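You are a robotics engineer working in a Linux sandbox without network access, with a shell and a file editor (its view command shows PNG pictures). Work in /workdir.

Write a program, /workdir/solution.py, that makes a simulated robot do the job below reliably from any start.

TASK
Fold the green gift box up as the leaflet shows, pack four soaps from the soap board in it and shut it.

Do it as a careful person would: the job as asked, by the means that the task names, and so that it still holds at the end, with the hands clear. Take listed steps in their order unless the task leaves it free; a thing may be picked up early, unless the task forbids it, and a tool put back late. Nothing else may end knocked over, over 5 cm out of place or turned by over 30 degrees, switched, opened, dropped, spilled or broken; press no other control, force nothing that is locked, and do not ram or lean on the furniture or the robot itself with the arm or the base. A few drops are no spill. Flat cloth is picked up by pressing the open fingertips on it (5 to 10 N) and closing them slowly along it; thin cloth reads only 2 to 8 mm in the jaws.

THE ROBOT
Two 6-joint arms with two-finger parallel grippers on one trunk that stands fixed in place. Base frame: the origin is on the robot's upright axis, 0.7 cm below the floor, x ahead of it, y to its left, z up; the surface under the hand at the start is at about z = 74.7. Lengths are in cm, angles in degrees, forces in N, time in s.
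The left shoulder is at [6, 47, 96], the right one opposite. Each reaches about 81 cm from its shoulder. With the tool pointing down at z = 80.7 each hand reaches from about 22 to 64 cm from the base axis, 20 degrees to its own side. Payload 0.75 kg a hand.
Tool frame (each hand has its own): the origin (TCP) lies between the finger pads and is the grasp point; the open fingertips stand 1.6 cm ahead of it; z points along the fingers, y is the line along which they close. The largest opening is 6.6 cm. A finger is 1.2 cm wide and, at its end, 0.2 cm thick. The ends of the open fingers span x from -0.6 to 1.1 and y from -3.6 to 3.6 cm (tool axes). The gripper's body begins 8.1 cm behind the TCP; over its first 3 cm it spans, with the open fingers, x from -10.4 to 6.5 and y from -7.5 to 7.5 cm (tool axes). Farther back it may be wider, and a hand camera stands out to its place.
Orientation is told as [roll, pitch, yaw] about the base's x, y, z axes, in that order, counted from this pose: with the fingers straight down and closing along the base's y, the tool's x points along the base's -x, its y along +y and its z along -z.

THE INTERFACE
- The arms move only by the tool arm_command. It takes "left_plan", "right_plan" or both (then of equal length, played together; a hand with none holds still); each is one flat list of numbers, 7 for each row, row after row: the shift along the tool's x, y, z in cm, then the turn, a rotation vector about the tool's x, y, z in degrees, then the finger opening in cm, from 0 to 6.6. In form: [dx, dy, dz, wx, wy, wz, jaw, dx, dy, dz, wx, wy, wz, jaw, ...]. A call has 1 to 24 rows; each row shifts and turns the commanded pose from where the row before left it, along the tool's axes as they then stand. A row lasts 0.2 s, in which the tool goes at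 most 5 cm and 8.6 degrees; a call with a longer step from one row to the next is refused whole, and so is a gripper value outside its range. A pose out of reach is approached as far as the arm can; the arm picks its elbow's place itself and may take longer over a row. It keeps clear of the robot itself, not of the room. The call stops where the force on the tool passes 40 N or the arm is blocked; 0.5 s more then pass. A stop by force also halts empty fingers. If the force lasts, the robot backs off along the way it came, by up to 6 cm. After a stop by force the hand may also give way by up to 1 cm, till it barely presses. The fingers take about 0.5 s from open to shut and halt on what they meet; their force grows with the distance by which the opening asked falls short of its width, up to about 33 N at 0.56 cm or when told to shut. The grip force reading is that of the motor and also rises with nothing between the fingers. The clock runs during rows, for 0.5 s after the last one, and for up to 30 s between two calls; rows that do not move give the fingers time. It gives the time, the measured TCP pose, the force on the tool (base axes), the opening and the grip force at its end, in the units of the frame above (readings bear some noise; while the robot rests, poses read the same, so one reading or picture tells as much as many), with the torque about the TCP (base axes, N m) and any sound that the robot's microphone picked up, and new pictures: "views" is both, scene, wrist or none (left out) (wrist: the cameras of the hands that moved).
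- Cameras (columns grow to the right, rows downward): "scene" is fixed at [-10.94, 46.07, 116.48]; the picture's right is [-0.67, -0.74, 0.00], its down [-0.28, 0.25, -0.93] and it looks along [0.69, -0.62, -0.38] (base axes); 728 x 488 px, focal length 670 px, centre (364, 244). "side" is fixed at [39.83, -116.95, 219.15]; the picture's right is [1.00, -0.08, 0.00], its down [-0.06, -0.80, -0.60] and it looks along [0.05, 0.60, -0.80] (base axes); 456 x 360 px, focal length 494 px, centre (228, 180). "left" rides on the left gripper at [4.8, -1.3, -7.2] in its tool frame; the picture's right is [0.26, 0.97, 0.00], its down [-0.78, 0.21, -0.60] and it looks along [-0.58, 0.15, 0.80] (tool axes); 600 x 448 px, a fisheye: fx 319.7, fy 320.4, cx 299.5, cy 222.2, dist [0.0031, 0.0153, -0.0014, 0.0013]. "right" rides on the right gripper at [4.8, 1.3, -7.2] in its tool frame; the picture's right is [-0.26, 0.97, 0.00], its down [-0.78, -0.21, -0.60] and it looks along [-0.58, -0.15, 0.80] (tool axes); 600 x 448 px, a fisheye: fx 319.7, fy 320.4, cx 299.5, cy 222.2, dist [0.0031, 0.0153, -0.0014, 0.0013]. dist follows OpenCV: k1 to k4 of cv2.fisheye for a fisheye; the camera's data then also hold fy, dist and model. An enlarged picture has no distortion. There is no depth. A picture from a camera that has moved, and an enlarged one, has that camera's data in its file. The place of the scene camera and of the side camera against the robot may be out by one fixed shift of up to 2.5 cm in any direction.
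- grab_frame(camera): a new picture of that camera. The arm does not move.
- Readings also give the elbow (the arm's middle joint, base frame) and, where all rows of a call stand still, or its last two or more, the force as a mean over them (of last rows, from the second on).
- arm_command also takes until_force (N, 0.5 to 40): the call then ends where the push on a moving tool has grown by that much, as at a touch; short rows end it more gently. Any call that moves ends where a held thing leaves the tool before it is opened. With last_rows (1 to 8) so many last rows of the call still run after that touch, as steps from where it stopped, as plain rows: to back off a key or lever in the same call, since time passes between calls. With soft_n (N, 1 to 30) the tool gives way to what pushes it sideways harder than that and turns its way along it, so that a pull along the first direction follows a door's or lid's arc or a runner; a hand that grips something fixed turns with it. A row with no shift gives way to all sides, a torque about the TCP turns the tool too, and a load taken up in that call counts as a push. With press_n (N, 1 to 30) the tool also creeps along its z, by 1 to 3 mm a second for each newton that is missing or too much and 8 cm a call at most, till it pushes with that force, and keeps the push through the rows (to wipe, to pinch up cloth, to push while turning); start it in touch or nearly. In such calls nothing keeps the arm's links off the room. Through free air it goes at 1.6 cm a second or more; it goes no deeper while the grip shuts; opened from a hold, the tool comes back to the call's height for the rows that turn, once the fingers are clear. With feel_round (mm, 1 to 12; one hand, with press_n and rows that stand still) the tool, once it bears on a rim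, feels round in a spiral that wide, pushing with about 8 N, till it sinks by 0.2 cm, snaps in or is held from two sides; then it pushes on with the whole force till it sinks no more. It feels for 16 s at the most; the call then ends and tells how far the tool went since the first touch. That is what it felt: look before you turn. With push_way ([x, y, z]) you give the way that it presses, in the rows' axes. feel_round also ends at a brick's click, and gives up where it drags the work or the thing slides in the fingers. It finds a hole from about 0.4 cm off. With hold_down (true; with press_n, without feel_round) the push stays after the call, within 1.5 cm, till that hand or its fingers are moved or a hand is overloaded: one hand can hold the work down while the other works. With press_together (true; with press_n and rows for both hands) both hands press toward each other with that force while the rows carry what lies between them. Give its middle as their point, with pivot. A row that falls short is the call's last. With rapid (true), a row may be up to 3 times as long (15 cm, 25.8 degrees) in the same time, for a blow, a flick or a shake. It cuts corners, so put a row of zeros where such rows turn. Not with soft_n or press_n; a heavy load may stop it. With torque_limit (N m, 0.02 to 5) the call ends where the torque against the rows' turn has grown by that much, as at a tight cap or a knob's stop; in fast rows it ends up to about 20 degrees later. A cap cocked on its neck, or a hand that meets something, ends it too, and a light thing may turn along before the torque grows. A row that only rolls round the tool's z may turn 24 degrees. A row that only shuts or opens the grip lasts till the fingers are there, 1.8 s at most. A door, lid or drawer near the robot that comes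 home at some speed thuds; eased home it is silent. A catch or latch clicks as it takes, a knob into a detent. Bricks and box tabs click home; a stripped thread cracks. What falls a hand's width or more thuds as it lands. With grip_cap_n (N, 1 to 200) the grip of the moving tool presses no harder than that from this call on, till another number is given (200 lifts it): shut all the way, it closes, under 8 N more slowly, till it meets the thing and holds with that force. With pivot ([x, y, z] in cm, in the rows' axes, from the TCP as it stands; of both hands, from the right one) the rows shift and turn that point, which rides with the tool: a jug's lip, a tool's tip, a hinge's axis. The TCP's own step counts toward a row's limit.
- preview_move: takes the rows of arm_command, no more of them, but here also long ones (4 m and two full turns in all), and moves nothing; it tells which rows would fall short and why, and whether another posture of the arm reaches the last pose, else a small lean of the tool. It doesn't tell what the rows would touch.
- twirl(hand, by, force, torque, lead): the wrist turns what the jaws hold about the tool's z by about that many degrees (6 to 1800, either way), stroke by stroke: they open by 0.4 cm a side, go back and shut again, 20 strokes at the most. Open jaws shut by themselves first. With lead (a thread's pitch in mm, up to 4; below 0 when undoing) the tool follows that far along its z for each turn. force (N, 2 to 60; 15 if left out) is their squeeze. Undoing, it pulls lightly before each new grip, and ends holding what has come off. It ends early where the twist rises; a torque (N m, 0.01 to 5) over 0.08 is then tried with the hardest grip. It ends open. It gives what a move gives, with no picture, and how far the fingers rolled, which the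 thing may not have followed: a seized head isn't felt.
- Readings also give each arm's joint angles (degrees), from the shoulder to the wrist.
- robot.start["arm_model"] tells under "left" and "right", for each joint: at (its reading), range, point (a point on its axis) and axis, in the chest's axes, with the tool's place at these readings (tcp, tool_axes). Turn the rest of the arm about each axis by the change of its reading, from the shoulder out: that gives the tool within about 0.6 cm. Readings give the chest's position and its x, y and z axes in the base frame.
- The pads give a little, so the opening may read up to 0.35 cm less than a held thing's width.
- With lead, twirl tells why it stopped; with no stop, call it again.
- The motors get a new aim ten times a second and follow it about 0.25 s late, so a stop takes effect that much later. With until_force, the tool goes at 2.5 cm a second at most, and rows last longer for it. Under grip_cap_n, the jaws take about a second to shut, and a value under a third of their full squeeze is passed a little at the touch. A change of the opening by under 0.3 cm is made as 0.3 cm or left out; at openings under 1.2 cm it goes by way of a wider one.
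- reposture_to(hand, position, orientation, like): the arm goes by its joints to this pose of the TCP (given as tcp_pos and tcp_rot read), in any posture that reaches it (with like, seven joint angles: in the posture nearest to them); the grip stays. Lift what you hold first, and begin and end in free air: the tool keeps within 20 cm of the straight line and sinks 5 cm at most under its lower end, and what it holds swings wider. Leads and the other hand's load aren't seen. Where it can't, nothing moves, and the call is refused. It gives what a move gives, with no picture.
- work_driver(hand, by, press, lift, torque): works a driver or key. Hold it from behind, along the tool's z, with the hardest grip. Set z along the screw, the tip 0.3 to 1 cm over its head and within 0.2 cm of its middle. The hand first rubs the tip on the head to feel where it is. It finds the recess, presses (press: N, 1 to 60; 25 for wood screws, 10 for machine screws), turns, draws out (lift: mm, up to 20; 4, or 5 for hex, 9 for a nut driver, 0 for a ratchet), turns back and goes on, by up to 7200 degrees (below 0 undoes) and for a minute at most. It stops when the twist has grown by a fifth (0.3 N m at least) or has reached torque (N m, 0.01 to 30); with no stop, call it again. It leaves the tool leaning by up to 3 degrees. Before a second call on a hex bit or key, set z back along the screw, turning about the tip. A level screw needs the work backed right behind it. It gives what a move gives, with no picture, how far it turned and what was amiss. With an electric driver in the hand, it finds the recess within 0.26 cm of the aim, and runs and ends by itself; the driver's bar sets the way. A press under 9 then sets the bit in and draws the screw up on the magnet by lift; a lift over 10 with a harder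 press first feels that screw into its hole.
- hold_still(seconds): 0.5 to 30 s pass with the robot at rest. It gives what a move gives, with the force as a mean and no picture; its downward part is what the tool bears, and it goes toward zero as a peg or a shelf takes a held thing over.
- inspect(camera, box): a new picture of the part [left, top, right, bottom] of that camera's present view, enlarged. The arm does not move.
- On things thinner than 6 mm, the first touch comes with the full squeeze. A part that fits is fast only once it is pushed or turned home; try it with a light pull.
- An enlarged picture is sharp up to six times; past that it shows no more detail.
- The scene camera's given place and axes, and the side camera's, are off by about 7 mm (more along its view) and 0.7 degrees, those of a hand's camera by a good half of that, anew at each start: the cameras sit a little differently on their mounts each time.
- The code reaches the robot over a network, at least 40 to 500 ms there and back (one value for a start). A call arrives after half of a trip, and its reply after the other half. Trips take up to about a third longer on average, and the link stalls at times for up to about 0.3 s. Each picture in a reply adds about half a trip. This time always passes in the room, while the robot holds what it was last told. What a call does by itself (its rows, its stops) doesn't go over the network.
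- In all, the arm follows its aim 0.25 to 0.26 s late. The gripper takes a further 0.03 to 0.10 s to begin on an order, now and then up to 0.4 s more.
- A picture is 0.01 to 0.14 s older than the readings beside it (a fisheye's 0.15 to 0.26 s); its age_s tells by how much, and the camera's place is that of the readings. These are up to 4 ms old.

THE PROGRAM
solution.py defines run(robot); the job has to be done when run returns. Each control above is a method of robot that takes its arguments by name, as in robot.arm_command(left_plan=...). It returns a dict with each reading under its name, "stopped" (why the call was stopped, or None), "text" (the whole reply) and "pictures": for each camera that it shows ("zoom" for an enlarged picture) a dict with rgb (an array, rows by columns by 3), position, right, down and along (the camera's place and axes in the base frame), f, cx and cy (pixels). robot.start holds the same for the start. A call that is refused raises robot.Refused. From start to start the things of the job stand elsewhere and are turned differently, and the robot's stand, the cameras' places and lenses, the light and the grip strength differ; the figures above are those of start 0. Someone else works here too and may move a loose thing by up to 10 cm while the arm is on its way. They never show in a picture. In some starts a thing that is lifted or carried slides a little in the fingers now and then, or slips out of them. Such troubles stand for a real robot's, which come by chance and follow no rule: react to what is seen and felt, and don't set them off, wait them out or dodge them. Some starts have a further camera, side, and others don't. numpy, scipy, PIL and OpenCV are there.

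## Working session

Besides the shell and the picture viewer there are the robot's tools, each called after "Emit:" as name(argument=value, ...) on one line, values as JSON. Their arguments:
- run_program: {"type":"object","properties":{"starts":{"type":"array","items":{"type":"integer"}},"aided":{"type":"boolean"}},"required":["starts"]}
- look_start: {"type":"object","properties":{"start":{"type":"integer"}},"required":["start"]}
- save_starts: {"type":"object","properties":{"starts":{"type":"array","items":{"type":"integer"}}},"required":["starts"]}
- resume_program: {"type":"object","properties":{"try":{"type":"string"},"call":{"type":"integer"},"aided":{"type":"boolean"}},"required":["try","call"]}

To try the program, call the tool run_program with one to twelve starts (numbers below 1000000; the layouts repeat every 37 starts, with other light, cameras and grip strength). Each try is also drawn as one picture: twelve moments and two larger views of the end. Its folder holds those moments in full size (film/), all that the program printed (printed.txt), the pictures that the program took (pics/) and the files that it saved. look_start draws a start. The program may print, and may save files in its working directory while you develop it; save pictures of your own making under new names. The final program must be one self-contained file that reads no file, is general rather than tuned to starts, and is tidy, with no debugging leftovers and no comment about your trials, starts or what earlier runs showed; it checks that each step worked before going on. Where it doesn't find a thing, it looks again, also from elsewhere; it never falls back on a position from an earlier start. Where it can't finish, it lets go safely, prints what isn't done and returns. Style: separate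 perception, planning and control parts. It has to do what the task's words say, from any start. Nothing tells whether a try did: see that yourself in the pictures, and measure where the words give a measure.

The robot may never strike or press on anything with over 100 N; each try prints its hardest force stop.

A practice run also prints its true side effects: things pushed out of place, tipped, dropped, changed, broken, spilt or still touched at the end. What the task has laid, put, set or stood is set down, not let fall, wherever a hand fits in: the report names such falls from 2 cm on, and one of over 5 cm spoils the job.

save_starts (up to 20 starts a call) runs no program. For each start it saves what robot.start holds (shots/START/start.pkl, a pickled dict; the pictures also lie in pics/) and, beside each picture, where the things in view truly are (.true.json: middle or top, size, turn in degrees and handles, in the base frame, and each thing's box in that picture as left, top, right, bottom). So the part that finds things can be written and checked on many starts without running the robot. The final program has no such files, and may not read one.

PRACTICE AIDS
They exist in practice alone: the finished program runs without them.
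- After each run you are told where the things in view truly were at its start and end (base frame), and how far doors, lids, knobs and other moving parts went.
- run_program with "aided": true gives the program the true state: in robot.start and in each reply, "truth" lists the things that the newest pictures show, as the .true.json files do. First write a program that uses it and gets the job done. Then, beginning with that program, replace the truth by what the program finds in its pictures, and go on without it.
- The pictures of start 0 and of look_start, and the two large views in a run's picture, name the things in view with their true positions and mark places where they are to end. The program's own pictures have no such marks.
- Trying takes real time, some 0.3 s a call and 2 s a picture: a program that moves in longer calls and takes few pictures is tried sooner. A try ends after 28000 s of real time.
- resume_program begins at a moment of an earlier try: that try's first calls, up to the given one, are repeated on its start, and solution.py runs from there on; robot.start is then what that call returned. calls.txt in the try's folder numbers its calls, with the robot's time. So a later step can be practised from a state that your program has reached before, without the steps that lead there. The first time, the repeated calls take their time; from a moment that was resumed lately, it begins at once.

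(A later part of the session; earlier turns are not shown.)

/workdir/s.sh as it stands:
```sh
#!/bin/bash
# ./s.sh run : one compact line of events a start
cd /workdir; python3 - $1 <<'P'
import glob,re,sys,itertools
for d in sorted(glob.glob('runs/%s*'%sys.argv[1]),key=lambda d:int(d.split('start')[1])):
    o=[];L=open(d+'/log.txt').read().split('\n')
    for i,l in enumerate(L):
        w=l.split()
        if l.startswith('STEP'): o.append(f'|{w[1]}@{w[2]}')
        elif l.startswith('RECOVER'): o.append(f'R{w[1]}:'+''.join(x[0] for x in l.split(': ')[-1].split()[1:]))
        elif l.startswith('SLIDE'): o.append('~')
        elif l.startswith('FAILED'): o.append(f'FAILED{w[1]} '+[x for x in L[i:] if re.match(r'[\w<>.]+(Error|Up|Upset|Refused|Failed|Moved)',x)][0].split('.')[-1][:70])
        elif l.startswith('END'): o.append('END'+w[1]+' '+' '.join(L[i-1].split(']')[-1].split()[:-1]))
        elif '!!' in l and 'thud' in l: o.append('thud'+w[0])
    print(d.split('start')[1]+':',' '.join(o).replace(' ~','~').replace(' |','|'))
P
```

```bash
cd /workdir && cat src/50_arm.py src/60_driver.py; cat dev/svall.py dev/relook.py
```

```text
# ======================================================================================
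# Control: the arms
# ======================================================================================

MOST_ROWS = 24


class Arm:
    """Turns true tool poses into rows, allowing for encoder offsets, sag and friction.

    A joint trails its command by a fixed play against its last motion. A Kalman filter
    learns that play, the sag and the error of the assumed commanded pose from free moves.
    """

    PLAY = np.array([0.2, 1.15, 0.3, 0.13, 0.32, 0.25])
    SAG = np.array([0.0, 0.55, 0.3, 0.0, 0.0, 0.0])
    STIFFNESS = np.array([2.5, 7.0, 4.5, 1.2, 2.0, 0.6])
    NOISE = np.array([0.07, 0.17, 0.17, 0.12, 0.17, 0.2])

    def __init__(self, start, hand):
        self.hand = hand
        self.kin = Kinematics(start, hand)
        self.offset = np.zeros(6)
        self.read(start)
        self.aim = self.joints.copy()
        self.jaw = float(np.clip(self.gap, 0, WIDE))
        self.heading, self.wrench = np.zeros(6), np.zeros(6)
        self.commanded = self.kin.forward(self.joints - self.SAG)
        self.anchor = self.commanded[:3, 3].copy()
        self.trail = deque(maxlen=MOST_ROWS)
        self.state = np.r_[np.zeros(6), self.PLAY, self.SAG]
        self.spread = np.diag(np.r_[[0.2] * 6, self.PLAY * 0.25, 0.05, 0.3, 0.2, 0.1, 0.1, 0.1] ** 2)

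    def read(self, reply):
        name = self.hand + "_"
        R = Rotation.from_euler("xyz", reply[name + "tcp_rot"], degrees=True).as_matrix() @ DOWN
        self.reading = pose(R, reply[name + "tcp_pos"])
        q = np.array(reply[name + "joint angles"])[Kinematics.JOINTS] * self.kin.sign
        J = self.kin.jacobian(q)[:3]
        miss = self.reading[:3, 3] - self.kin.forward(q)[:3, 3]
        self.joints = q + J.T @ np.linalg.solve(J @ J.T + 0.01 * np.eye(3), miss)
        self.gap = reply[name + "finger_gap"]
        self.force = np.array(reply[name + "wrist_force"])

    @property
    def pose(self):
        """Where the tool truly is."""
        return self.kin.forward(self.joints + self.offset)

    @property
    def way(self):
        """The waypoint that the tool was last sent to."""
        return Way(self.kin.forward(self.aim + self.offset), self.jaw, self.wrench)

    def height_above_way(self):
        return self.pose[2, 3] - self.way.pose[2, 3]

    def _lag_model(self, q):
        arm = self.kin.forward(q)[:3, 3] - self.anchor
        carry = np.eye(6)
        carry[:3, 3:] = np.radians(np.cross(np.eye(3), arm)).T
        J = self.kin.jacobian(q)
        to_joints = np.linalg.solve(J.T @ J + 1e-3 * np.eye(6), J.T)
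        return np.c_[to_joints @ carry, -np.diag(self.heading), np.eye(6)]

    def row(self, way):
        """The row that truly brings the tool to a waypoint, pushing with its wrench (N, N cm)."""
        q, wrench = self.kin.solve(way.pose) - self.offset, way.wrench
        J = self.kin.jacobian(q)
        strain = (np.degrees(wrench[:3] @ J[:3]) + wrench[3:] @ J[3:]) / 100 / self.STIFFNESS
        self.heading = np.clip(self.heading + (q - self.aim) / 0.12, -1, 1)
        self.heading = np.clip(self.heading + 2 * strain / (0.25 + 0.25 * self.PLAY), -1, 1)
        self.aim, self.jaw, self.wrench = q, float(np.clip(way.jaw, 0, WIDE)), wrench
        step = inverse(self.commanded) @ self.kin.forward(q + strain - self._lag_model(q) @ self.state)
        move, spin = step[:3, 3], turn_vector(step[:3, :3])
        move = move * min(1, 4.95 / (length(move) + 1e-9))
        spin = spin * min(1, 8.55 / (length(spin) + 1e-9))
        self.commanded = self.commanded @ pose(turn(spin), move)
        self.trail.append((self.commanded, self.aim, self.heading, self.jaw, self.wrench))
        return [float(x) for x in (*move, *spin, self.jaw)]

    def learn(self):
        """Update the lag model after a move that ended in free air."""
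        H = self._lag_model(self.aim)
        noise = self.NOISE + self.PLAY * (1 - np.abs(self.heading))
        self.spread += np.diag(np.r_[[0] * 12, self.NOISE * 0.15] ** 2)
        expected = H @ self.spread @ H.T + np.diag(noise ** 2)
        gain, most = self.spread @ H.T @ np.linalg.inv(expected), 3.5 * np.sqrt(np.diag(expected))
        self.state += gain @ np.clip(self.joints - self.aim, -most, most)
        self.spread -= gain @ H @ self.spread

    def fall_short(self, dropped):
        """Note that a row fell a little short and that so many after it were dropped."""
        self.commanded, self.aim, self.heading, self.jaw, self.wrench = self.trail[-1 - dropped]
        self.spread[:6, :6] += np.eye(6)

    def resynchronise(self):
        """After a stop the commanded pose is known only roughly: start from the readings."""
        self.aim = self.joints.copy()
        self.heading, self.wrench = np.zeros(6), np.zeros(6)
        self.state[:6] = 0
        self.commanded = self.kin.forward(self.joints - self.state[12:])
        self.anchor = self.commanded[:3, 3].copy()
        self.spread[:6, :] = self.spread[:, :6] = 0
        self.spread[:6, :6] = 4 * np.eye(6)


class Upset(Exception):
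    """A motion or a look did not go as planned."""


class Driver:
    """Sends waypoints to the robot and keeps its readings."""

    def __init__(self, robot):
        self.robot = robot
        self.arms = {hand: Arm(robot.start, hand) for hand in HANDS}
        self.cameras = {name: Camera(picture, self.arms.get(name)) for name, picture in robot.start["pictures"].items()}
        self.clicks, self.carrying = 0, False

    def _note(self, reply):
        for arm in self.arms.values():
            arm.read(reply)
        self.clicks += sum(line.count("click") for line in reply["text"].splitlines() if line.startswith("heard"))
        return reply

    def view(self, name):
        view = View(self.cameras[name], self.robot.grab_frame(camera=name)["pictures"][name])
        view.blot(PLATFORM, 2.5)
        for hand, arm in self.arms.items():
            if hand == name:
                for corners in finger_corners(arm.gap):
                    view.blot_finger(apply(arm.pose, corners))
            else:
                view.blot(arm.kin.skeleton(arm.joints), 6)
                view.blot(hand_skin(Way(arm.pose, arm.gap)), 0.8)
        return view

    def wait(self, seconds):
        self._note(self.robot.hold_still(seconds=seconds))

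    def _send(self, rows, grip):
        """Send rows to one hand or both, and tell how many of them were played.

        A stop slackens both arms. Card that gives way in the fingers causes one, too; then the work goes on.
        """
        order = {hand + "_plan": [x for row in rows[hand] for x in row] for hand in rows}
        holds = {hand: [arm.way] * 2 for hand, arm in self.arms.items() if arm.wrench.any()}
        reply = self._note(self.robot.arm_command(**order, **({"grip_cap_n": grip} if grip else {})))
        text, count = reply["text"], max(map(len, rows.values()))
        last = re.search(r"stopped in row (\d+)|row (\d+): the arm would meet", text)
        played = min(count, int(last[1] or last[2])) if last else count
        for hand, arm in self.arms.items():
            if reply["stopped"]:
                arm.resynchronise()
            elif "out of reach" in text and hand in rows:
                arm.fall_short(count - played)
        shortfall = max(map(float, re.findall(r"short by ([\d.]+) cm", text)), default=0)
        if shortfall > 1.5 or reply["stopped"] and "left the tool" not in text:
            raise Upset("the arm was stopped")
        if reply["stopped"] and self.carrying:
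            self.carrying = False
            raise Upset("the soap has slipped out")
        holds = {hand: ways for hand, ways in holds.items() if hand not in rows or played == count}
        if reply["stopped"] and holds:
            self.follow(holds)
        return played

    def set_jaw(self, hand, jaw, grip=None):
        """Move the fingers alone, and wait until they are there."""
        self.arms[hand].jaw = float(jaw)
        self._send({hand: [[0, 0, 0, 0, 0, 0, float(jaw)]]}, grip)

    def pinch(self, hand, shut=WIDE):
        """Squeeze hard and ease off by degrees, so that the layers between the fingers can slide while they are still shut.

        If they do not shut to the given width, the other hand takes its push off them for a moment.
        """
        arm, other = self.arms[hand], self.arms[other_hand(hand)]
        for grip in (200, 14, 8, 4):
            self.set_jaw(hand, 0, grip)
            self.wait(2)
            if grip == 200 and arm.gap > shut:
                pressing = other.way._replace(wrench=0.65 * other.wrench)
                self.play(other.hand, [Phase([Way(*pressing[:2])] * 2, pause=2), Phase([pressing] * 2, pause=2)])
        self.set_jaw(hand, max(1.3, arm.gap + 0.2), 200)

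    def follow(self, paths, step=2.5, grip=None):
        """Take one hand or both through equally many waypoints."""
        samples, last = [], [self.arms[hand].way for hand in paths]
        for ways in zip(*paths.values()):
            changes = [(*separation(a.pose, b.pose), length(a.wrench[:3] - b.wrench[:3])) for a, b in zip(last, ways)]
            count = int(np.divide(changes, [step, 8, 5]).max()) + 1
            samples += [[between(a, b, k / count) for a, b in zip(last, ways)] for k in range(1, count + 1)]
            last = ways
        while samples:
            rows = {hand: [self.arms[hand].row(ways[k]) for ways in samples[:MOST_ROWS]] for k, hand in enumerate(paths)}
            samples = samples[max(1, self._send(rows, grip)):]

    def move(self, hand, ways, step=2.5, grip=None, touching=True):
        self.follow({hand: ways if touching else ways + ways[-1:] * 2}, step, grip)
        if not touching:
            self.arms[hand].learn()

    def play(self, hand, phases):
        for phase in phases:
            if len(phase.ways) == 1 and max(separation(self.arms[hand].way.pose, phase.ways[0].pose)) < 0.01:
                self.set_jaw(hand, phase.ways[0].jaw, phase.grip)
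            else:
                self.move(hand, phase.ways, phase.step, phase.grip, phase.touching)
            if phase.pause:
                self.wait(phase.pause)

    def bear_down(self, hand, force):
        """Adjust a hand's push until it reads about this force, unless it sinks in or nears the force stop."""
        arm = self.arms[hand]
        for _ in range(4):
            way, missing = arm.way, min(force - arm.force[2], (36 - length(arm.force)) / 2)
            if -3 < missing < 1.5 or not 0 < -way.wrench[2] < 55 or arm.height_above_way() < -1.3:
                break
            more = min(missing + 2 * np.sign(missing), (36 - length(arm.force)) / 2)
            self.move(hand, [pushing(way, -EZ * more)] * 2)

    def accompany(self, hand, phase, goal):
        """Play a phase while the other hand goes evenly to a waypoint."""
        start, count = self.arms[other_hand(hand)].way, len(phase.ways)
        self.follow({hand: phase.ways, other_hand(hand): [between(start, goal, (k + 1) / count) for k in range(count)]}, phase.step)

    def back_off(self, hand):
        """Stop pushing, loosen the fingers and leave along the tool's axis."""
        arm, self.carrying = self.arms[hand], False
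        for _ in range(3):
            loose = Way(shift(z=0.5 + 2 * abs(arm.pose[2, 1])) @ arm.pose, WIDE if arm.gap > 0.1 else 1.5)
            with suppress(Upset):
                self.move(hand, [Way(arm.pose, min(WIDE, arm.gap)), loose, loose], 0.2)
                self.move(hand, [withdrawn(raised(loose, 2), 7)], 1.5, touching=False)
                return


exec(open('/workdir/dev/load.py').read())
part=int(sys.argv[1]);R=[]
ds=sorted(sum([glob.glob(f'runs/{g}_*') for g in sys.argv[2:]],[]))[part::2]
for d in ds:
    fs=sorted(glob.glob(d+'/sv*.pkl'))
    for f in fs[:1]+fs[1:][-1:]:
        V,box,room,truth=undump(f);S=find_soaps(V,room,box);votes=soap_votes_beside(V,box);pk=[shows_pink(v) for v in V];o=[]
        for t in truth:
            s=Soap(flat_pose(*t['centre'][:2],t['yaw'],t['centre'][2]-1),SOAP);top=apply(s.frame,TOP_FACE*s.size)
            w,ot=(carve(V,[votes[v]==k for v in V],top).mean() for k in(1,-1));p=carve(V,pk,top).mean()
            o.append((min([length(x.frame[:3,3]-s.frame[:3,3]) for x in S]+[9]),w,ot/w,p/w))
        o=np.array(o);false=sum(min(length(x.frame[:2,3]-t['centre'][:2]) for t in truth)>1.5 for x in S)
        print(f[5:],len(S),'false',false,'err %.1f w %.1f o/w %.2f p/w %.2f'%(o[:,0].max(),o[:,1].min(),o[:,2].max(),o[:,3].min()),flush=True)
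exec(open('/workdir/dev/load.py').read())
# python3 dev/relook.py GLOB [every] : track_box again on the stored looks that were off, and on every so many others
every=int(sys.argv[2]) if len(sys.argv)>2 else 10**6
for d in sorted(glob.glob('/workdir/runs/'+sys.argv[1])):
    c,F0,_=undump(d+'/cell.pkl');W=c.box.frame@inverse(F0);o=[];k=T=0
    for i,l in enumerate(x for x in open(d+'/log.txt') if re.match(r'LOOK \d.*\] \[',x)):
        n=int(l.split()[1]);e=np.array(re.search(r'\] \[(.*?)\]',l)[1].split(),float)
        if length(e[:2])<.6 and abs(e[2])<1.5 and i%every: continue
        V,(b,un),box,F,folds=undump(d+'/look%04d.pkl'%n); t=time.time()
        for v in V: v.camera.correct(v.camera.usual)
        r=track_box(V,b,un,tuple(LOCKED) if b.folds['front']==90==b.folds['top'] and 'front' not in un else ());T+=time.time()-t;k+=1
        err=lambda x:(9,0) if x is None else (round(float(length((xyy(x.frame)-xyy(W@F))[:2])),1),max([0]+[round(abs(x.folds[c]-folds.get(c,x.folds[c]))) for c in un]))
        if max(err(r)[0],err(box)[0])>=.6 or err(r)[1]>err(box)[1]+4: o.append(f'{n}:{err(box)}>{err(r)}'.replace(' ',''))
    print(d[-2:],k,'%.0fs'%T,*o,flush=True)
```

```bash
cd /workdir && ./s.sh 103 && grep -n "STEP 13" runs/103_start138/log.txt; awk '/^STEP 13/{f=1} f' runs/103_start138/log.txt | grep -v "^LOOK" | cut -c1-220 | head -70
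```

```text
97: |0@0|1@79~|2@278|3@278~~|4@403|5@403|6@403|7@403|8@451~|9@613|10@673|11@735~|12@809~|13@866~|14@1100 END1168 ba=87(88) li=88(94) fl=74(86) w-=90(96)
98: |0@0|1@80~|2@246|3@246~|4@410|5@410|6@410|7@410|8@456~|9@527|10@572~|11@648~|12@710|13@754~|14@976 R980:binae END1076 ba=89(88) li=95(94) fl=70(86)
105: |0@0|1@81~|2@262|3@262~ R289:aws~~|4@442|5@442|6@442|7@442|8@475|9@552|10@599|11@662~|12@720~|13@775~ R891:sinwisb|14@1070~ END1153 ba=90(88) li=87(93) fl=74(86)
107: |0@0|1@78|2@229|3@229~~|4@356|5@356|6@356|7@356|8@404~ R487:aws|9@514|10@559|11@609~|12@683~ R709:binae|13@774~ R859:sinwisb FAILED1127 GiveUp: no soap is in sight and within reach
109: |0@0|1@58~~|2@238|3@238~~|4@364|5@364|6@364|7@364|8@410~|9@491|10@538|11@600~|12@658~~~|13@737~|14@964 END1033 ba=89(88) li=94(94) fl=71(86)
111: |0@0|1@77~~|2@256|3@256~~|4@384|5@384|6@384|7@384|8@430~|9@504|10@550~~|11@638~~|12@727~|13@802~|14@1040 END1109 ba=87(88) li=96(93) fl=71(87)
112: |0@0|1@78|2@230|3@230~~|4@358|5@358|6@358|7@358|8@405~|9@490|10@550|11@610~|12@686~|13@743~ R855:sinwisb|14@1040 END1107 ba=89(88) li=82(94) fl=88(85) w-=90(98)
113: |0@0|1@80|2@231|3@231~~|4@384|5@384|6@384|7@384~|8@443~ R469:fhsotiw|9@596~|10@653|11@698~|12@755~~~~|13@866~|14@1095~~~~~ END1225 ba=87(88) li=90(94) fl=90(86)
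114: |0@0|1@79~~|2@257|3@257~|4@421|5@421|6@421|7@421|8@468|9@545|10@577|11@638~|12@697|13@740|14@967 END1038 ba=90(88) li=94(94) fl=72(86) w+=90(98)
120: |0@0|1@79~|2@246|3@246~~|4@399|5@399|6@399|7@399|8@430~|9@554|10@585|11@631~|12@705~|13@758~|14@994 END1062 ba=88(88) li=88(93) fl=74(87) w-=91(99)
138: |0@0|1@78~|2@245|3@245~~|4@417|5@417|6@417|7@417|8@448~~~|9@680|10@727~|11@801~|12@859~~|13@928 R997:sinwisb R1072:sinwisb R1145:sinwisb R1218:sinwisb R1295:sinwisb R1370:sinwisb R1450:shso R1529:shso R1605:sinwisb R1679:sinwisb R1753:sinwisb R1831:shso FAILED1901 Failed: it did not work
146: |0@0|1@58~|2@211|3@211~~~~|4@364|5@364|6@364|7@364|8@410~|9@488|10@534|11@581~|12@638~~~~|13@734~ R898:sinwisb|14@1040 END1110 ba=86(88) li=94(94) fl=72(85)
745:STEP 13 928 pack the soaps [] real 3762
STEP 13 928 pack the soaps [] real 3762
  929 r at [ -1.4 -36.1  30.3] e [-0.2 -0.1  0.2] F [ 1  0 -5] gap 6.61 /6.6 0.2 
  930 l at [-5.6 56.1 30.3] e [-0.2  0.2  0.2] F [ 6 -1  3] gap 6.58 /6.6 0.0 B=[32.6 -9.9 -3.5]
  931 l at [-2.9 49.9 30.1] e [ 0.2  0.  -0. ] F [-6  3 -4] gap 6.58 /6.6 0.2 
  933 l at [-2.5 39.9 30.1] e [ 0.1 -0.   0. ] F [-5  3 -3] gap 6.58 /6.6 0.2 B=[32.6 -9.9 -3.2]
  935 l at [-4.4 38.2 30.2] e [0.  0.1 0.2] F [ 6 -3  3] gap 6.58 /6.6 0.0 
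  937 l at [ 0.1 22.1 30. ] e [-0.1 -0.1 -0. ] F [-8  8 -5] gap 6.58 /6.6 0.2 B=[32.6 -9.9 -3. ]
  939 l at [-5.5 21.5 29.9] e [ 0.1 -0.  -0.1] F [ 7 -7  5] gap 6.58 /6.6 0.1 
  943 l at [-5.6 56.1 30.3] e [-0.2  0.2  0.2] F [ 5 -1  3] gap 6.58 /6.6 0.0 B=[32.6 -9.9 -3.5]
  944 r at [  0.6 -29.8  30.1] e [ 0.   0.1 -0. ] F [-5 -3 -4] gap 6.61 /6.6 0.1 B=[32.6 -9.9 -3. ]
  946 r at [  0.2 -19.9  30. ] e [ 0.1  0.1 -0.1] F [-6 -4 -3] gap 6.61 /6.6 0.1 
  948 r at [ -1.8 -18.4  30.1] e [ 0.  -0.1  0. ] F [7 4 4] gap 6.61 /6.6 0.0 
  950 r at [ 1.4 -2.  29.9] e [ 0.1  0.  -0.2] F [-6 -9 -6] gap 6.61 /6.6 0.0 B=[32.6 -9.9 -2.9]
  952 r at [-4.5 -1.8 29.8] e [ 0.1  0.1 -0.3] F [6 9 3] gap 6.61 /6.6 0.1 B=[32.6 -9.9 -3.2]
  956 r at [ -1.4 -36.   30.4] e [-0.3  0.   0.3] F [6 1 2] gap 6.61 /6.6 0.1 B=[32.6 -9.9 -3.5]
  959 l at [-5.4 -1.  17.1] e [-0.3 -0.1 -0. ] F [-4  8  0] gap 6.58 /6.6 0.2 B=[32.6 -9.9 -3.2]
  961 l at [-6.4  1.  13.8] e [-0.2 -0.  -0.2] F [-3  9  0] gap 6.58 /6.6 0.0 B=[32.6 -9.9 -3. ]
  962 l at [-4.9  1.3 15.4] e [-0.2  0.  -0.2] F [-2 11 -1] gap 6.58 /6.6 0.1 
  963 l at [-4.6 -0.2 18.7] e [-0.2 -0.1 -0.4] F [-2  9  0] gap 6.58 /6.6 0.0 B=[32.6 -9.9 -3.2]
  965 l at [ 7.8 42.5 27.7] e [ 0.1 -0.1 -0.1] F [ 7 -4  1] gap 6.58 /6.6 0.0 B=[32.6 -9.9 -3.5]
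  966 l at [-5.5 55.8 30.1] e [-0.2 -0.1  0.1] F [ 6 -1  2] gap 6.58 /6.6 0.0 
  967 r at [  7.6 -13.9  22.2] e [-0.1  0.1 -0.2] F [-4 -6 -2] gap 6.61 /6.6 0.1 B=[32.6 -9.9 -3. ]
  968 r at [-1.5  5.3 15.6] e [-0.  -0.  -0.3] F [-2 -8  1] gap 6.61 /6.6 0.0 
  970 r at [-2.3 -3.6 12.2] e [-0.   0.1 -0.2] F [ 2  3 -3] gap 6.61 /6.6 0.0 B=[32.6 -9.9 -3.2]
  971 r at [-2.8 -2.  17.9] e [ 0.2  0.1 -0.4] F [ 3  4 -2] gap 6.61 /6.6 0.0 
  973 r at [ -1.5 -36.   30.3] e [-0.3  0.   0.2] F [5 2 3] gap 6.61 /6.6 0.1 B=[32.6 -9.9 -3.5]
SOAPS 975 [ 8.6 14.3  0.5 21.8][ 0.1  0.2 -0.2] [ 2.6 28.2  0.6 20.3][ 0.1  0.1 -0.1] [ 4.8 20.9  0.5 24.2][ 0.   0.1 -0.2] [-1.3 34.8  0.7 25.2][ 0.   0.1 -0. ] 4s
PREPARE 975
CARRY 975 right [42.  4. 75. 19.] [ 36. -13.  74.  -2.] {'flip': 1, 'lean': -24}
  976 r at [ 6.3 13.4  8.8] e [-0.  -0.  -0.5] F [ -4 -11   1] gap 5.99 /6.0 0.1 B=[32.6 -9.9 -3. ]
SOAP 977 right [ 0.   0.1  0.  -1. ] [ 0.1  0.2 -0.2] ev 0.40 was [ 0.1  0.2 -0.2]
  978 r at [ 8.4 14.4  3.4] e [-0.2  0.  -0.4] F [ -7 -11   2] gap 5.99 /6.0 0.0 
SOAP 979 right [-0.  -0.1  0.  -0. ] [ 0.1  0.2 -0.2] ev 0.38 was [ 0.1  0.2 -0.2]
  980 r at [ 8.5 14.2  1.9] e [-0.1 -0.2 -0.1] F [-3 -4  5] gap 5.96 /6.0 0.0 B=[ 32.6 -10.   -3. ]
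  981 r at [ 8.5 14.3  1.6] e [-0.1 -0.   0.3] F [-3 -5  8] gap 5.94 /6.0 0.1 e-+=91
  982 r at [ 8.4 14.2  1. ] e [-0.2 -0.2 -0.3] F [-3 -5  4] gap 4.34 /0.0 10.4 e-+=90 B=[ 32.5 -10.   -3. ]
  983 r at [ 8.4 14.   7.4] e [-0.2 -0.3 -1.4] F [ 0 -2 -5] gap 4.34 /0.0 9.8 B=[ 32.5 -10.1  -2.7]
  984 r at [ 3.9 -3.3  8.5] e [-0.2 -0.  -0. ] F [0 1 2] gap 4.34 /0.0 10.5 
  988 r at [ 3.9 -3.3  8.4] e [-0.2 -0.  -0.1] F [ 2  4 -1] gap 4.34 /0.0 10.3 
  989 r at [ 4.  -3.4  1.1] e [-0.1 -0.1  0.1] F [1 2 2] gap 4.34 /0.0 10.8 
  990 r at [ 4.  -3.3  1.1] e [-0.1 -0.   0.1] F [1 2 2] gap 5.24 /5.2 0.1 
  991 r at [ 4.1 -3.6  8.2] e [ 0.  -0.2 -0.3] F [ 0 -1 -5] gap 5.24 /5.2 0.1 
CARRY 991 left [38. 11. 75. 22.] [26.  6. 74.  0.] {'flip': -1, 'lean': 12}
  992 r at [ -1.3 -35.9  30.4] e [-0.1 -0.   0.3] F [6 1 3] gap 6.44 /6.6 0.0 B=[ 32.5 -10.1  -2.8]
  993 l at [ 7.2 36.1 20.2] e [-0.2  0.1 -0. ] F [-7  4 -2] gap 6.27 /6.2 0.1 
  994 l at [ 5.9 21.5  9.5] e [-0.1 -0.2 -0. ] F [-5  4  0] gap 5.99 /6.0 0.1 B=[ 32.5 -10.1  -2.6]
SOAP 995 left [-0.1 -0.   0.   1. ] [-0.1  0.1 -0.2] ev 0.39 was [ 0.   0.1 -0.2]
  996 l at [ 4.5 21.1  3.6] e [-0.1  0.  -0. ] F [ 2 -1  3] gap 5.99 /6.0 0.1 
SOAP 997 left [-0.1  0.   0.  -1. ] [-0.2  0.  -0.2] ev 0.00 was [-0.1  0.1 -0.2]
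RECOVER 997 <run_path>.Upset: a soap is not where it should be
  998 l at [ 4.2 21.3  3.5] e [-0.3  0.2 -0.6] F [ 0  0 -3] gap 6.58 /6.6 0.0 
  999 l at [ 5.7 21.8 12.2] e [-0.1  0.  -0.8] F [-2  1 -5] gap 6.58 /6.6 0.1 
  1000 l at [ 3.4 46.3 27. ] e [ 0. -0. -0.] F [ 8 -2  2] gap 6.58 /6.6 0.1 B=[ 32.5 -10.1  -2.8]
  1001 l at [-5.4 55.9 30.3] e [-0.1 -0.1  0.2] F [7 0 3] gap 6.58 /6.6 0.1 
  1002 l at [-27.4  10.7  22.5] e [ 0.1  0.1 -0. ] F [0 5 0] gap 6.58 /6.6 0.0 
  1003 l at [-27.4  10.7  22.5] e [ 0.1  0.1 -0. ] F [0 6 0] gap 6.58 /6.6 0.2 
  1005 l at [-6.3 16.8 27.4] e [ 0.1 -0.  -0.2] F [ 4 -5  0] gap 6.58 /6.6 0.1 B=[ 32.5 -10.1  -2.6]
  1007 l at [-0.7 17.1 21.9] e [-0.1 -0.1 -0.3] F [-5 10 -3] gap 6.58 /6.6 0.0 
  1008 l at [ 0.9 16.9 23.3] e [-0.1 -0.1 -0.2] F [-3  2 -1] gap 6.58 /6.6 0.0 
  1010 l at [-5.3 56.  30.2] e [-0.1 -0.   0.2] F [6 0 4] gap 6.58 /6.6 0.0 B=[ 32.5 -10.1  -2.8]
  1011 r at [ -3.8 -17.2  21.2] e [ 0.  -0.1  0.1] F [0 0 4] gap 6.44 /6.6 0.1 
  1012 r at [-10.4 -10.2  19.2] e [-0.1 -0.1  0.1] F [ 0 -1  2] gap 6.44 /6.6 0.0 B=[ 32.5 -10.1  -2.9]
  1014 r at [ -1.6 -35.9  28.2] e [-0.1 -0.   0.2] F [ 1  1 -5] gap 6.44 /6.6 0.1 B=[ 32.5 -10.1  -2.8]
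  1015 r at [ -3.  -39.1  31.2] e [-0.  -0.   0.3] F [ 1  1 -4] gap 6.44 /6.6 0.0 
  1017 r at [-0.4 -3.3 20.2] e [-0.1 -0.1 -0.2] F [-5 -7 -1] gap 6.44 /6.6 0.0 
  1018 r at [-0.4 -3.3 20.2] e [-0.1 -0.1 -0.2] F [-5 -8 -2] gap 6.44 /6.6 0.1 
  1020 r at [ -1.2 -35.9  30.4] e [-0.  -0.   0.3] F [7 1 3] gap 6.44 /6.6 0.1 
  1023 l at [-2.9 50.  30. ] e [ 0.  -0.1 -0. ] F [-4  1 -4] gap 6.58 /6.6 0.2 
  1025 l at [-2.6 39.9 30. ] e [-0.1 -0.2 -0.1] F [-4  4 -4] gap 6.58 /6.6 0.1 
  1027 l at [-4.3 38.3 30.1] e [-0. -0.  0.] F [ 4 -3  1] gap 6.58 /6.6 0.0 
```

```bash
cd /workdir && cat dev/wrap.py dev/t_job.py; ls runs/103_start138 | head -20; du -sh runs; df -h /workdir | tail -1
```

```text
# ---------------------------------------------------------------- dev wrapper
import pickle, builtins, types, time, traceback, io
np.set_printoptions(precision=2, suppress=True, linewidth=200)
_log = None
def log(*a):
    global _log
    _log = _log or open('log.txt', 'w')
    builtins.print(*a, file=_log, flush=True)
class _P(pickle.Pickler):
    def persistent_id(s, o):
        if isinstance(o, Spy): return 'robot'
        if isinstance(o, (type, types.FunctionType)) and globals().get(o.__name__) is o: return o.__name__
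class _U(pickle.Unpickler):
    def persistent_load(s, k): return globals().get('SPY') if k == 'robot' else globals()[k]
def dump(o, f):
    with open(f, 'wb') as h: _P(h).dump(o)
def undump(f): return _U(open(f, 'rb')).load()
View.__getstate__ = lambda s: {**s.__dict__, 'rgb': cv2.imencode('.jpg', np.clip(s.rgb + .5, 0, 255).astype('u1'), [1, 98, cv2.IMWRITE_JPEG_SAMPLING_FACTOR, cv2.IMWRITE_JPEG_SAMPLING_FACTOR_444])[1]}
View.__setstate__ = lambda s, d: s.__dict__.update(d, rgb=(d['rgb'] if d['rgb'].ndim == 3 else cv2.imdecode(d['rgb'], 1)).astype(np.float32))
NAMES = {('side', -1): 'right side', ('side', 1): 'left side', ('wing', -1): 'right lid wing', ('wing', 1): 'left lid wing', 'flap': 'lid flap', 'inner': 'inner wall', 'top': 'wall top', 'front': 'front wall', 'back': 'back wall', 'lid': 'lid'}
for s_ in (-1, 1):
    for t_ in (-1, 1): NAMES['ear', s_, t_] = ('left' if s_ > 0 else 'right') + (' front' if t_ > 0 else ' back') + ' ear'
def short(c): return c[:2] if isinstance(c, str) else c[0][0] + ''.join('+' if x > 0 else '-' for x in c[1:])
def true_frame(truth):
    th = {t['name'][15:]: t for t in truth if t['name'].startswith('green')}
    M = {'back wall': (0, -8.16), 'right side': (-9.65, 0), 'left side': (9.65, 0), 'front wall': (0, 8.15)}
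    if '' not in th or not any(k in th for k in M): return None
    A = np.array([M[k] for k in M if k in th] + [(0, 0)]); Bq = np.array([th[k]['pivot'][:2] for k in M if k in th] + [th['']['centre'][:2]])
    a = A - A.mean(0); b = Bq - Bq.mean(0); an = atand((a[:, 0] * b[:, 1] - a[:, 1] * b[:, 0]).sum(), (a * b).sum())
    return flat_pose(*(Bq.mean(0) - turn(EZ * an)[:2, :2] @ A.mean(0)), an, (np.mean(th['']['foot_top_z']) + th['']['centre'][2]) / 2)
def xyy(T): return np.r_[T[:3, 3], yaw_of(T)]
class Spy:
    def __init__(s, robot):
        s.robot, s.start, s.Refused, s.n, s.folds, s.frame, s.tilt, s.soaps = robot, robot.start, robot.Refused, 0, {}, None, 0, []
        s.note(robot.start)
        if 'arm_model' not in s.start: s.start = {**pickle.load(open('/workdir/shots/0/start.pkl', 'rb')), **s.start}
    def note(s, r):
        s.r = r
        if r.get('truth'):
            d = {t['name'][15:]: t['now'] for t in r['truth'] if 'now' in t}
            s.folds.update({k: d[v] for k, v in NAMES.items() if v in d})
            f = true_frame(r['truth']); s.frame = s.frame if f is None else f
            s.tilt = ([t['tilt'] for t in r['truth'] if t['name'] == 'green gift box'] + [s.tilt])[0]
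            s.soaps = [t for t in r['truth'] if t['name'] == 'soap'] or s.soaps
    def __getattr__(s, name):
        def call(**kw):
            r = getattr(s.robot, name)(**kw); s.n += 1; s.note(r)
            odd = [l for l in r['text'].split('\n') if l and not l.startswith(('left_', 'right_', 'chest', 'clock', 'truth', 'stops so far', 'taken')) and 'joints allow' not in l and 'picture' not in l]
            if odd: log(s.n, '  !!', [l[:160] for l in odd])
            return r
        return call
import os
_seen = {}; TQ = []
def changes():
    o = {short(c): round(a) for c, a in SPY.folds.items()}
    if SPY.frame is not None: o['B'] = str(xyy(SPY.frame).round(1)[[0, 1, 3]]); o['tilt'] = SPY.tilt
    new = ' '.join(f'{k}={v}' for k, v in o.items() if _seen.get(k, 0) != v); _seen.update(o); return new
def hook(cls, name):
    def deco(f):
        old = getattr(cls, name); setattr(cls, name, lambda s, *a, **k: f(old, s, *a, **k))
    return deco
@hook(Driver, '_send')
def _(old, s, rows, grip):
    try: return old(s, rows, grip)
    finally:
        for h in rows:
            a = s.arms[h]; TQ.append((h, a.kin.solve(a.commanded) + a._lag_model(a.aim)[:, :6] @ a.state[:6], a.joints, a.kin.jacobian(a.joints), a.force, np.array(SPY.r[h + '_moment']), a.wrench))
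            a = s.arms[h]; B = JOB.cell.box.frame if JOB.cell.box else np.eye(4)
            log(' ', SPY.n, h[0], 'at', apply(inverse(B), apply(a.pose, [.25, 0, TIP])).round(1), 'e', ((a.pose[:3, 3] - a.way.pose[:3, 3]) @ B[:3, :3]).round(1), 'F', (a.force @ B[:3, :3]).round().astype(int), 'gap', a.gap, '/%.1f' % a.jaw, SPY.r[h + '_finger_force'], changes())
@hook(Driver, 'view')
def _(old, s, name):
    v = old(s, name); VIEWS.append(v); return v
@hook(Cell, 'look')
def _(old, s, *hands, more=()):
    VIEWS[:] = more; before = s.box, dict(s.unsure); t = time.process_time()
    try: return old(s, *hands, more=more)
    except Upset: log('LOOK FAILED'); raise
    finally:
        if KEEP: dump((VIEWS, before, s.box, SPY.frame, dict(SPY.folds)), 'look%04d.pkl' % SPY.n)
        err = '' if SPY.frame is None or not hasattr(JOB, 'W') else (xyy(s.box.frame) - xyy(JOB.W @ SPY.frame))[[0, 1, 3]].round(1)
        log('LOOK', SPY.n, xyy(s.box.frame)[[0, 1, 3]].round(1), err, *[f'{short(c)}={a:.0f}' + (f'({SPY.folds[c]:.0f})' if c in SPY.folds else '') for c, a in s.box.folds.items() if c in before[1] or abs(a - SPY.folds.get(c, a)) > 6 and c not in LOCKED], '%.0fs' % (time.process_time() - t))
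@hook(Cell, 'begin')
def _(old, s, move, *a, **k):
    log('BEGIN', SPY.n, move.hand, move.stroke.__name__, {k: v for k, v in move.choice.items() if k != 'states'}); return old(s, move, *a, **k)
@hook(Cell, 'recover')
def _(old, s):
    log('RECOVER', SPY.n, traceback.format_exc().splitlines()[-1]); return old(s)
@hook(Cell, 'slide')
def _(old, s, path):
    log('SLIDE', xyy(path[0]).round(1), xyy(path[-1]).round(1)); return old(s, path)
def soap_error(s):
    t = [apply(JOB.W, x['centre']) for x in SPY.soaps] if hasattr(JOB, 'W') else []
    p = apply(s.frame, EZ * s.size[2] / 2)
    return min((p - x for x in t), key=length).round(1) if t else ''
_find = find_soaps
def find_soaps(views, room, box):
    t = time.process_time(); r = _find(views, room, box)
    if hasattr(JOB, 'W'): dump((views, box, JOB.cell.room, [dict(centre=apply(JOB.W, x['centre']), yaw=x['yaw']) for x in SPY.soaps]), 'sv%04d.pkl' % SPY.n)
    log('SOAPS', SPY.n, *[f'{xyy(inverse(box.frame) @ x.frame).round(1)}{soap_error(x)}' for x in r], '%.0fs' % (time.process_time() - t)); return r
@hook(Cell, 'see_soap')
def _(old, s, hand, soap, *a):
    VIEWS[:] = []; r = None
    try: r = old(s, hand, soap, *a); return r
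    finally:
        r, ev = fit_soap(soap_votes_beside(VIEWS, s.box), soap)
        dump((VIEWS, s.box, [r or soap], SPY.soaps), 'soaps%04d.pkl' % SPY.n)
        log('SOAP', SPY.n, hand, r and xyy(inverse(soap.frame) @ r.frame).round(1), r and soap_error(r), 'ev %.2f' % ev, 'was', soap_error(soap))
@hook(Job, 'carry')
def _(old, s, soap, c, b):
    log('CARRY', SPY.n, c.hand, xyy(soap.frame).round(), xyy(c.place).round(), c.choice); return old(s, soap, c, b)
def snapshot():
    c = JOB.cell; keep = c.room, c.planner, c.__dict__.pop('views', None); c.room = c.planner = None
    dump((JOB, STEP, HOME), 'st%04d.pkl' % SPY.n); c.room, c.planner, _ = keep
@hook(Cell, 'prepare')
def _(old, s, plans):
    snapshot(); log('PREPARE', SPY.n); return old(s, plans)
def run(robot):
    global SPY, JOB, STEP, HOME, VIEWS
    SPY = Spy(robot); VIEWS = []; t0 = time.time()
    if RESUME:
        d = '/workdir/runs/' + RESUME[0]; JOB, STEP, HOME = undump(d + '/st%04d.pkl' % RESUME[1]); HOME = HOME or d; SPY.n = RESUME[1]
        c = JOB.cell; c.room = undump(HOME + '/cell.pkl')[0].room; c.planner = Planner(c.room, {h: a.kin for h, a in c.arms.items()})
        J = Job(SPY)
        for o, n in [(JOB, J), (c, J.cell), (c.driver, J.driver)] + [(c.arms[h], J.cell.arms[h]) for h in HANDS]: o.__dict__.update({**n.__dict__, **o.__dict__})
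    else: JOB, STEP, HOME = Job(SPY), 0, None
    try:
        while STEP < min(LAST, len(JOB.steps())):
            what, f, *args = JOB.steps()[STEP]; log('STEP', STEP, SPY.n, what, args, 'real %.0f' % (time.time() - t0)); STEP and snapshot()
            f(*args)
            if STEP == 0:
                if SPY.frame is not None: JOB.W = JOB.cell.box.frame @ inverse(SPY.frame)
                dump((JOB.cell, SPY.frame, SPY.start.get('truth')), 'cell.pkl')
            STEP += 1
        snapshot(); log('END', SPY.n, 'real %.0f' % (time.time() - t0))
    except Exception: log('FAILED', SPY.n, traceback.format_exc()[-600:])
    pickle.dump(TQ, open('tq.pkl', 'wb')); JOB.cell.let_go()
_steps0 = Job.steps
NOP = [('-', lambda: None)]
Job.steps = lambda s: _steps0(s)[:2] + NOP + _steps0(s)[2:3] + 3 * NOP + _steps0(s)[3:]
calls.txt
cell.pkl
film
film.png
log.txt
look0082.pkl
look0093.pkl
look0097.pkl
look0108.pkl
look0112.pkl
look0123.pkl
look0127.pkl
look0139.pkl
look0143.pkl
look0154.pkl
look0159.pkl
look0167.pkl
look0172.pkl
look0183.pkl
look0187.pkl
9.2G	runs
/dev/vda        252G   12G   70G  14% /
```

```bash
cd /workdir && for n in 1450 1529 1831; do grep -n -B14 "^RECOVER $n" runs/103_start138/log.txt | cut -c1-200; echo; done; grep -c "slipped" runs/*/log.txt | grep -v ":0"
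```

```text
1092-LOOK 1441 [ 32.5 -10.1  -2.5] [-0.   0.2  0.3] 1s
1093-SOAPS 1441 [ 2.6 28.3  0.7 20.5][ 0.1  0.1 -0. ] [ 4.8 21.   0.6 23.7][ 0.   0.1 -0.1] [-1.2 34.9  0.6 26.3][ 0.2  0.  -0. ] 5s
1094-PREPARE 1441
1095-CARRY 1441 left [38. 11. 75. 21.] [26.  6. 74.  0.] {'flip': -1, 'lean': 12}
1096-  1442 l at [ 7.3 35.8 20.3] e [-0.1 -0.  -0. ] F [-8  5 -2] gap 6.38 /6.2 0.0 
1097-  1443 l at [ 5.9 21.4  9.6] e [-0.  -0.2 -0.1] F [-8  6  0] gap 6.08 /6.0 0.1 B=[ 32.5 -10.1  -2.6]
1098-SOAP 1444 left [-0.1  0.   0.   1. ] [-0.1  0.1 -0.1] ev 0.38 was [ 0.   0.1 -0.1]
1099-  1445 l at [ 4.8 21.1  3.8] e [0.1 0.1 0. ] F [ 3 -2  3] gap 6.08 /6.0 0.1 
1100-SOAP 1446 left [-0.   0.1  0.  -0. ] [-0.1  0.1 -0.1] ev 0.33 was [-0.1  0.1 -0.1]
1101-  1447 l at [ 4.6 21.1  2. ] e [-0.1  0.  -0. ] F [ 2 -1  2] gap 6.08 /6.0 0.1 
1102-  1448 l at [ 4.5 21.2  1.3] e [-0.2  0.1 -0.1] F [ 1 -1  3] gap 6.08 /6.0 0.1 
1103-  1449 l at [ 4.5 21.2  1.1] e [-0.1  0.2 -0.2] F [-2  3  3] gap 4.34 /0.0 10.6 
1104-1450   !! ['stopped in row 5 (left hand): the held thing left the tool; the commanded pose is now the measured one']
1105-  1450 l at [ 4.5 21.2  7.9] e [0. 0. 0.] F [ 4 -2  1] gap 1.37 /0.0 0.0 
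1106:RECOVER 1450 <run_path>.Upset: the soap has slipped out

1148-LOOK 1520 [ 32.5 -10.2  -2.6] [-0.1  0.1  0.2] 1s
1149-SOAPS 1520 [ 4.5 21.5  0.5 25.3][ 0.1  0.1 -0.2] [-1.3 35.1  0.5 25.3][ 0.1  0.1 -0.2] [ 2.5 28.4  0.5 19.8][ 0.   0.1 -0.2] 5s
1150-PREPARE 1520
1151-CARRY 1520 left [38. 11. 75. 23.] [26.  6. 74.  0.] {'flip': -1, 'lean': 12}
1152-  1521 l at [ 7.2 36.1 20. ] e [ 0.   0.  -0.1] F [-6  3 -2] gap 6.3 /6.2 0.0 
1153-  1522 l at [ 5.5 22.   9.3] e [-0.2 -0.1 -0.3] F [-8  7  0] gap 5.99 /6.0 0.1 B=[ 32.5 -10.1  -2.6]
1154-SOAP 1523 left [-0.2  0.1  0.   1. ] [-0.2  0.1 -0.2] ev 0.39 was [ 0.1  0.1 -0.2]
1155-  1524 l at [ 4.2 21.6  3.6] e [-0.1  0.1 -0.1] F [ 0 -1  3] gap 5.99 /6.0 0.1 
1156-SOAP 1525 left [-0.1 -0.1  0.  -1. ] [-0.2 -0.  -0.2] ev 0.36 was [-0.2  0.1 -0.2]
1157-  1526 l at [ 4.1 21.4  1.7] e [-0.1  0.  -0.2] F [ 1 -1  3] gap 5.99 /6.0 0.1 
1158-  1527 l at [ 4.1 21.4  1.1] e [-0.2  0.  -0.1] F [ 2 -1  3] gap 5.99 /6.0 0.1 
1159-  1528 l at [ 4.1 21.4  1. ] e [-0.2 -0.  -0.2] F [ 2 -2  3] gap 4.34 /0.0 10.6 
1160-1529   !! ['stopped in row 5 (left hand): the held thing left the tool; the commanded pose is now the measured one']
1161-  1529 l at [ 4.2 21.3  7.9] e [0. 0. 0.] F [-3  3  0] gap 1.96 /0.0 0.1 
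1162:RECOVER 1529 <run_path>.Upset: the soap has slipped out

1355-LOOK 1822 [ 32.5 -10.2  -2.5] [-0.   0.1  0.3] 1s
1356-SOAPS 1822 [ 2.6 28.3  0.6 19.7][ 0.1  0.1 -0. ] [-1.2 35.   0.7 25.2][ 0.1  0.1 -0. ] [ 4.5 21.4  0.6 25.7][ 0.1  0.1 -0.1] 5s
1357-PREPARE 1822
1358-CARRY 1822 left [38. 11. 75. 23.] [26.  6. 74.  0.] {'flip': -1, 'lean': 12}
1359-  1823 l at [ 7.1 36.1 20.1] e [-0.   0.  -0.1] F [-8  4 -1] gap 6.41 /6.2 0.1 
1360-  1824 l at [ 5.7 21.9  9.5] e [ 0.1 -0.1 -0.2] F [-7  5  0] gap 6.1 /6.0 0.0 B=[ 32.5 -10.1  -2.6]
1361-SOAP 1825 left [-0.1 -0.   0.   0. ] [ 0.   0.1 -0.1] ev 0.39 was [ 0.1  0.1 -0.1]
1362-  1826 l at [ 4.4 21.4  3.8] e [ 0. -0.  0.] F [ 2 -1  2] gap 6.1 /6.0 0.0 
1363-SOAP 1827 left [-0.1  0.1  0.   0. ] [-0.1  0.1 -0.1] ev 0.33 was [ 0.   0.1 -0.1]
1364-  1828 l at [ 4.2 21.5  2. ] e [-0.   0.1 -0. ] F [ 2 -3  4] gap 6.1 /6.0 0.1 
1365-  1829 l at [ 4.2 21.5  1.2] e [-0.1  0.1 -0. ] F [ 2 -1  2] gap 6.1 /6.0 0.1 
1366-  1830 l at [ 4.3 21.5  1.2] e [-0.   0.  -0.1] F [ 4 -2  6] gap 4.34 /0.0 10.8 
1367-1831   !! ['stopped in row 5 (left hand): the held thing left the tool; the commanded pose is now the measured one']
1368-  1831 l at [ 4.2 21.7  8.1] e [0. 0. 0.] F [-4  3 -1] gap 1.37 /0.0 0.1 
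1369:RECOVER 1831 <run_path>.Upset: the soap has slipped out

runs/077_start13/log.txt:1
runs/077_start3/log.txt:1
runs/077_start9/log.txt:1
runs/081_start22/log.txt:1
runs/087_start32/log.txt:1
runs/087_start33/log.txt:1
runs/087_start34/log.txt:1
runs/090_start37/log.txt:3
runs/090_start43/log.txt:2
runs/096_start89/log.txt:1
runs/102_start103/log.txt:1
runs/102_start127/log.txt:2
runs/103_start113/log.txt:1
runs/103_start138/log.txt:3
```

```bash
cd /workdir && for d in 090_start37 090_start43 102_start127 096_start89 102_start103 087_start32 087_start33 087_start34; do echo == $d; grep -B12 "soap has slipped" runs/$d/log.txt | grep -E "CARRY|!!|gap [0-9.]+ /0.0" | cut -c1-130; done
```

```text
== 090_start37
  938 r at [ 3.9 -3.2  1. ] e [-0.2  0.1 -0.1] F [-4 -3  5] gap 4.34 /0.0 10.3 
CARRY 940 left [ 39.  15.  76. 136.] [ 24.  16.  75. 120.] {'flip': -1, 'lean': -12, 'skew': 22, 'cant': 11}
  946 l at [ 7.7 19.4  1.4] e [-0.1 -0.  -0.1] F [-1  3  6] gap 5.14 /0.0 9.3 
947   !! ['stopped in row 4 (left hand): the held thing left the tool; the commanded pose is now the measured one']
  947 l at [ 7.7 19.6  6.1] e [0. 0. 0.] F [ 1 -1  0] gap 2.88 /0.0 0.1 
CARRY 1081 right [ 36.  10.  76. 150.] [ 58. -36.  75. 120.] {'flip': -1, 'lean': -24, 'skew': -22, 'cant': -11}
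  1086 r at [ 3.4 16.1  1.4] e [ 0.  -0.  -0.2] F [ 4  0 10] gap 5.35 /0.0 10.0 
1087   !! ['stopped in row 4 (right hand): the held thing left the tool; the commanded pose is now the measured one']
  1087 r at [ 3.1 15.9  5.9] e [0. 0. 0.] F [5 3 0] gap 2.95 /0.0 0.1 
CARRY 1152 right [ 35.  10.  76. 139.] [ 58. -36.  75. 120.] {'flip': -1, 'lean': -24, 'skew': -22, 'cant': -11}
  1157 r at [ 2.8 16.   1.4] e [-0.  -0.  -0.1] F [-3 -3  6] gap 5.33 /0.0 9.2 
1158   !! ['stopped in row 4 (right hand): the held thing left the tool; the commanded pose is now the measured one']
  1158 r at [ 2.6 15.8  5.1] e [0. 0. 0.] F [2 2 0] gap 2.88 /0.0 0.1 
== 090_start43
  838 r at [ 4.  -3.4  0.6] e [-0.1 -0.1 -0.1] F [3 1 2] gap 4.35 /0.0 10.1 e+-=87
CARRY 840 right [28. 13. 76. 96.] [  35.  -19.   75. -172.] {'flip': -1, 'lean': -24}
  846 r at [-6.  29.7  1. ] e [-0.2 -0.2 -0.5] F [-6 -8  2] gap 4.35 /0.0 10.0 
847   !! ['stopped in row 5 (right hand): the held thing left the tool; the commanded pose is now the measured one']
  847 r at [-5.9 29.8  7.9] e [0. 0. 0.] F [2 4 0] gap 1.57 /0.0 0.0 
  952 r at [4.1 2.5 0.9] e [-0.   0.  -0.1] F [ 0 -1  1] gap 4.35 /0.0 10.0 
CARRY 954 left [51. 15. 75. 91.] [28.  0. 75.  0.] {'flip': 1, 'lean': 0}
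  960 l at [16.1 29.4  0.7] e [-0.1 -0.  -0.3] F [-6  5  3] gap 4.35 /0.0 9.7 
961   !! ['stopped in row 5 (left hand): the held thing left the tool; the commanded pose is now the measured one']
  961 l at [16.  29.4  7.7] e [0. 0. 0.] F [-1  1  0] gap 2.26 /0.0 0.1 
== 102_start127
CARRY 1009 left [31. -3. 73. -1.] [  28.    2.   73. -150.] {'flip': 1, 'lean': -24, 'skew': -20}
  1017 l at [-10.3  11.5   0.6] e [ 0.  -0.2 -0. ] F [-6  7  2] gap 4.55 /0.0 11.2 
  1018 l at [-10.6  11.8   7.4] e [-0.3  0.1 -0.8] F [-1  3 -4] gap 4.52 /0.0 0.0 
1019   !! ['stopped in row 1 (left hand): the held thing left the tool; the commanded pose is now the measured one']
  1019 l at [-10.6  11.9   7.5] e [0. 0. 0.] F [0 0 1] gap 2.61 /0.0 0.0 
CARRY 1171 right [  28.    2.   73. -180.] [ 34. -15.  73. -21.] {'flip': -1, 'lean': 0}
  1179 r at [-16.1  15.3   0.1] e [ 0.  -0.3 -0.4] F [ 0 -5  2] gap 4.36 /0.0 10.8 
1180   !! ['stopped in row 5 (right hand): the held thing left the tool; the commanded pose is now the measured one']
  1180 r at [-16.1  15.3   7.1] e [0. 0. 0.] F [ 0 -6  0] gap 2.08 /0.0 0.0 
== 096_start89
CARRY 1084 right [ 31.   6.  74. 132.] [ 53. -12.  73.   9.] {'flip': 1, 'lean': -24}
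  1091 r at [-14.8  24.    1.5] e [0.2 0.2 0. ] F [1 2 1] gap 4.34 /0.0 11.2 
1092   !! ['stopped in row 5 (right hand): the held thing left the tool; the commanded pose is now the measured one']
  1092 r at [-15.   23.7   8.4] e [0. 0. 0.] F [-1 -1 -1] gap 1.98 /0.0 0.1 
== 102_start103
CARRY 832 left [51.  6. 75. 42.] [ 30.   0.  74. -90.] {'flip': -1, 'lean': -12, 'skew': -22, 'cant': -11}
  840 l at [12.5 25.   1.4] e [0.1 0.  0. ] F [ 2 -2  6] gap 5.0 /0.0 10.2 
841   !! ['stopped in row 4 (left hand): the held thing left the tool; the commanded pose is now the measured one']
  841 l at [12.2 25.2  6.2] e [0. 0. 0.] F [-6  2 -2] gap 0.63 /0.0 0.0 
== 087_start32
CARRY 1074 right [46.  1. 74. 69.] [ 37. -26.  74. -10.] {'flip': 1, 'lean': -24}
  1080 r at [ 8.  24.7  1.3] e [-0.3 -0.  -0.2] F [-6 -9  3] gap 4.34 /0.0 9.6 
  1081 r at [ 7.9 24.4  7.7] e [-0.3 -0.3 -1.3] F [ 0  1 -5] gap 4.34 /0.0 9.4 
1082   !! ['stopped in row 5 (right hand): the held thing left the tool; the commanded pose is now the measured one']
  1082 r at [ 8.3 18.1  9.6] e [0. 0. 0.] F [-2 -3  0] gap 1.69 /0.0 0.1 
== 087_start33
  907 r at [-4.2 -3.2  0.9] e [-0.  -0.   0.2] F [2 1 3] gap 4.34 /0.0 10.1 
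CARRY 909 left [ 27.  15.  74. 113.] [  28.    2.   73. -150.] {'flip': -1, 'lean': -24}
  915 l at [-19.1  29.3   1.4] e [-0.   0.  -0.1] F [ 0 -1  2] gap 4.34 /0.0 9.4 
916   !! ['stopped in row 5 (left hand): the held thing left the tool; the commanded pose is now the measured one']
  916 l at [-19.   29.3   8.6] e [0. 0. 0.] F [0 1 0] gap 1.68 /0.0 0.1 
== 087_start34
CARRY 1078 right [ 33. -27.  73.   2.] [ 32. -25.  74.   1.] {'flip': 1, 'lean': 24}
  1083 r at [-3.6 -4.8  0.5] e [-0.1 -0.  -0.3] F [-5 -2  2] gap 4.35 /0.0 9.8 
1084   !! ['stopped in row 5 (right hand): the held thing left the tool; the commanded pose is now the measured one']
  1084 r at [-3.6 -4.7  7.9] e [0. 0. 0.] F [-1 -1  0] gap 3.22 /0.0 0.0 
```

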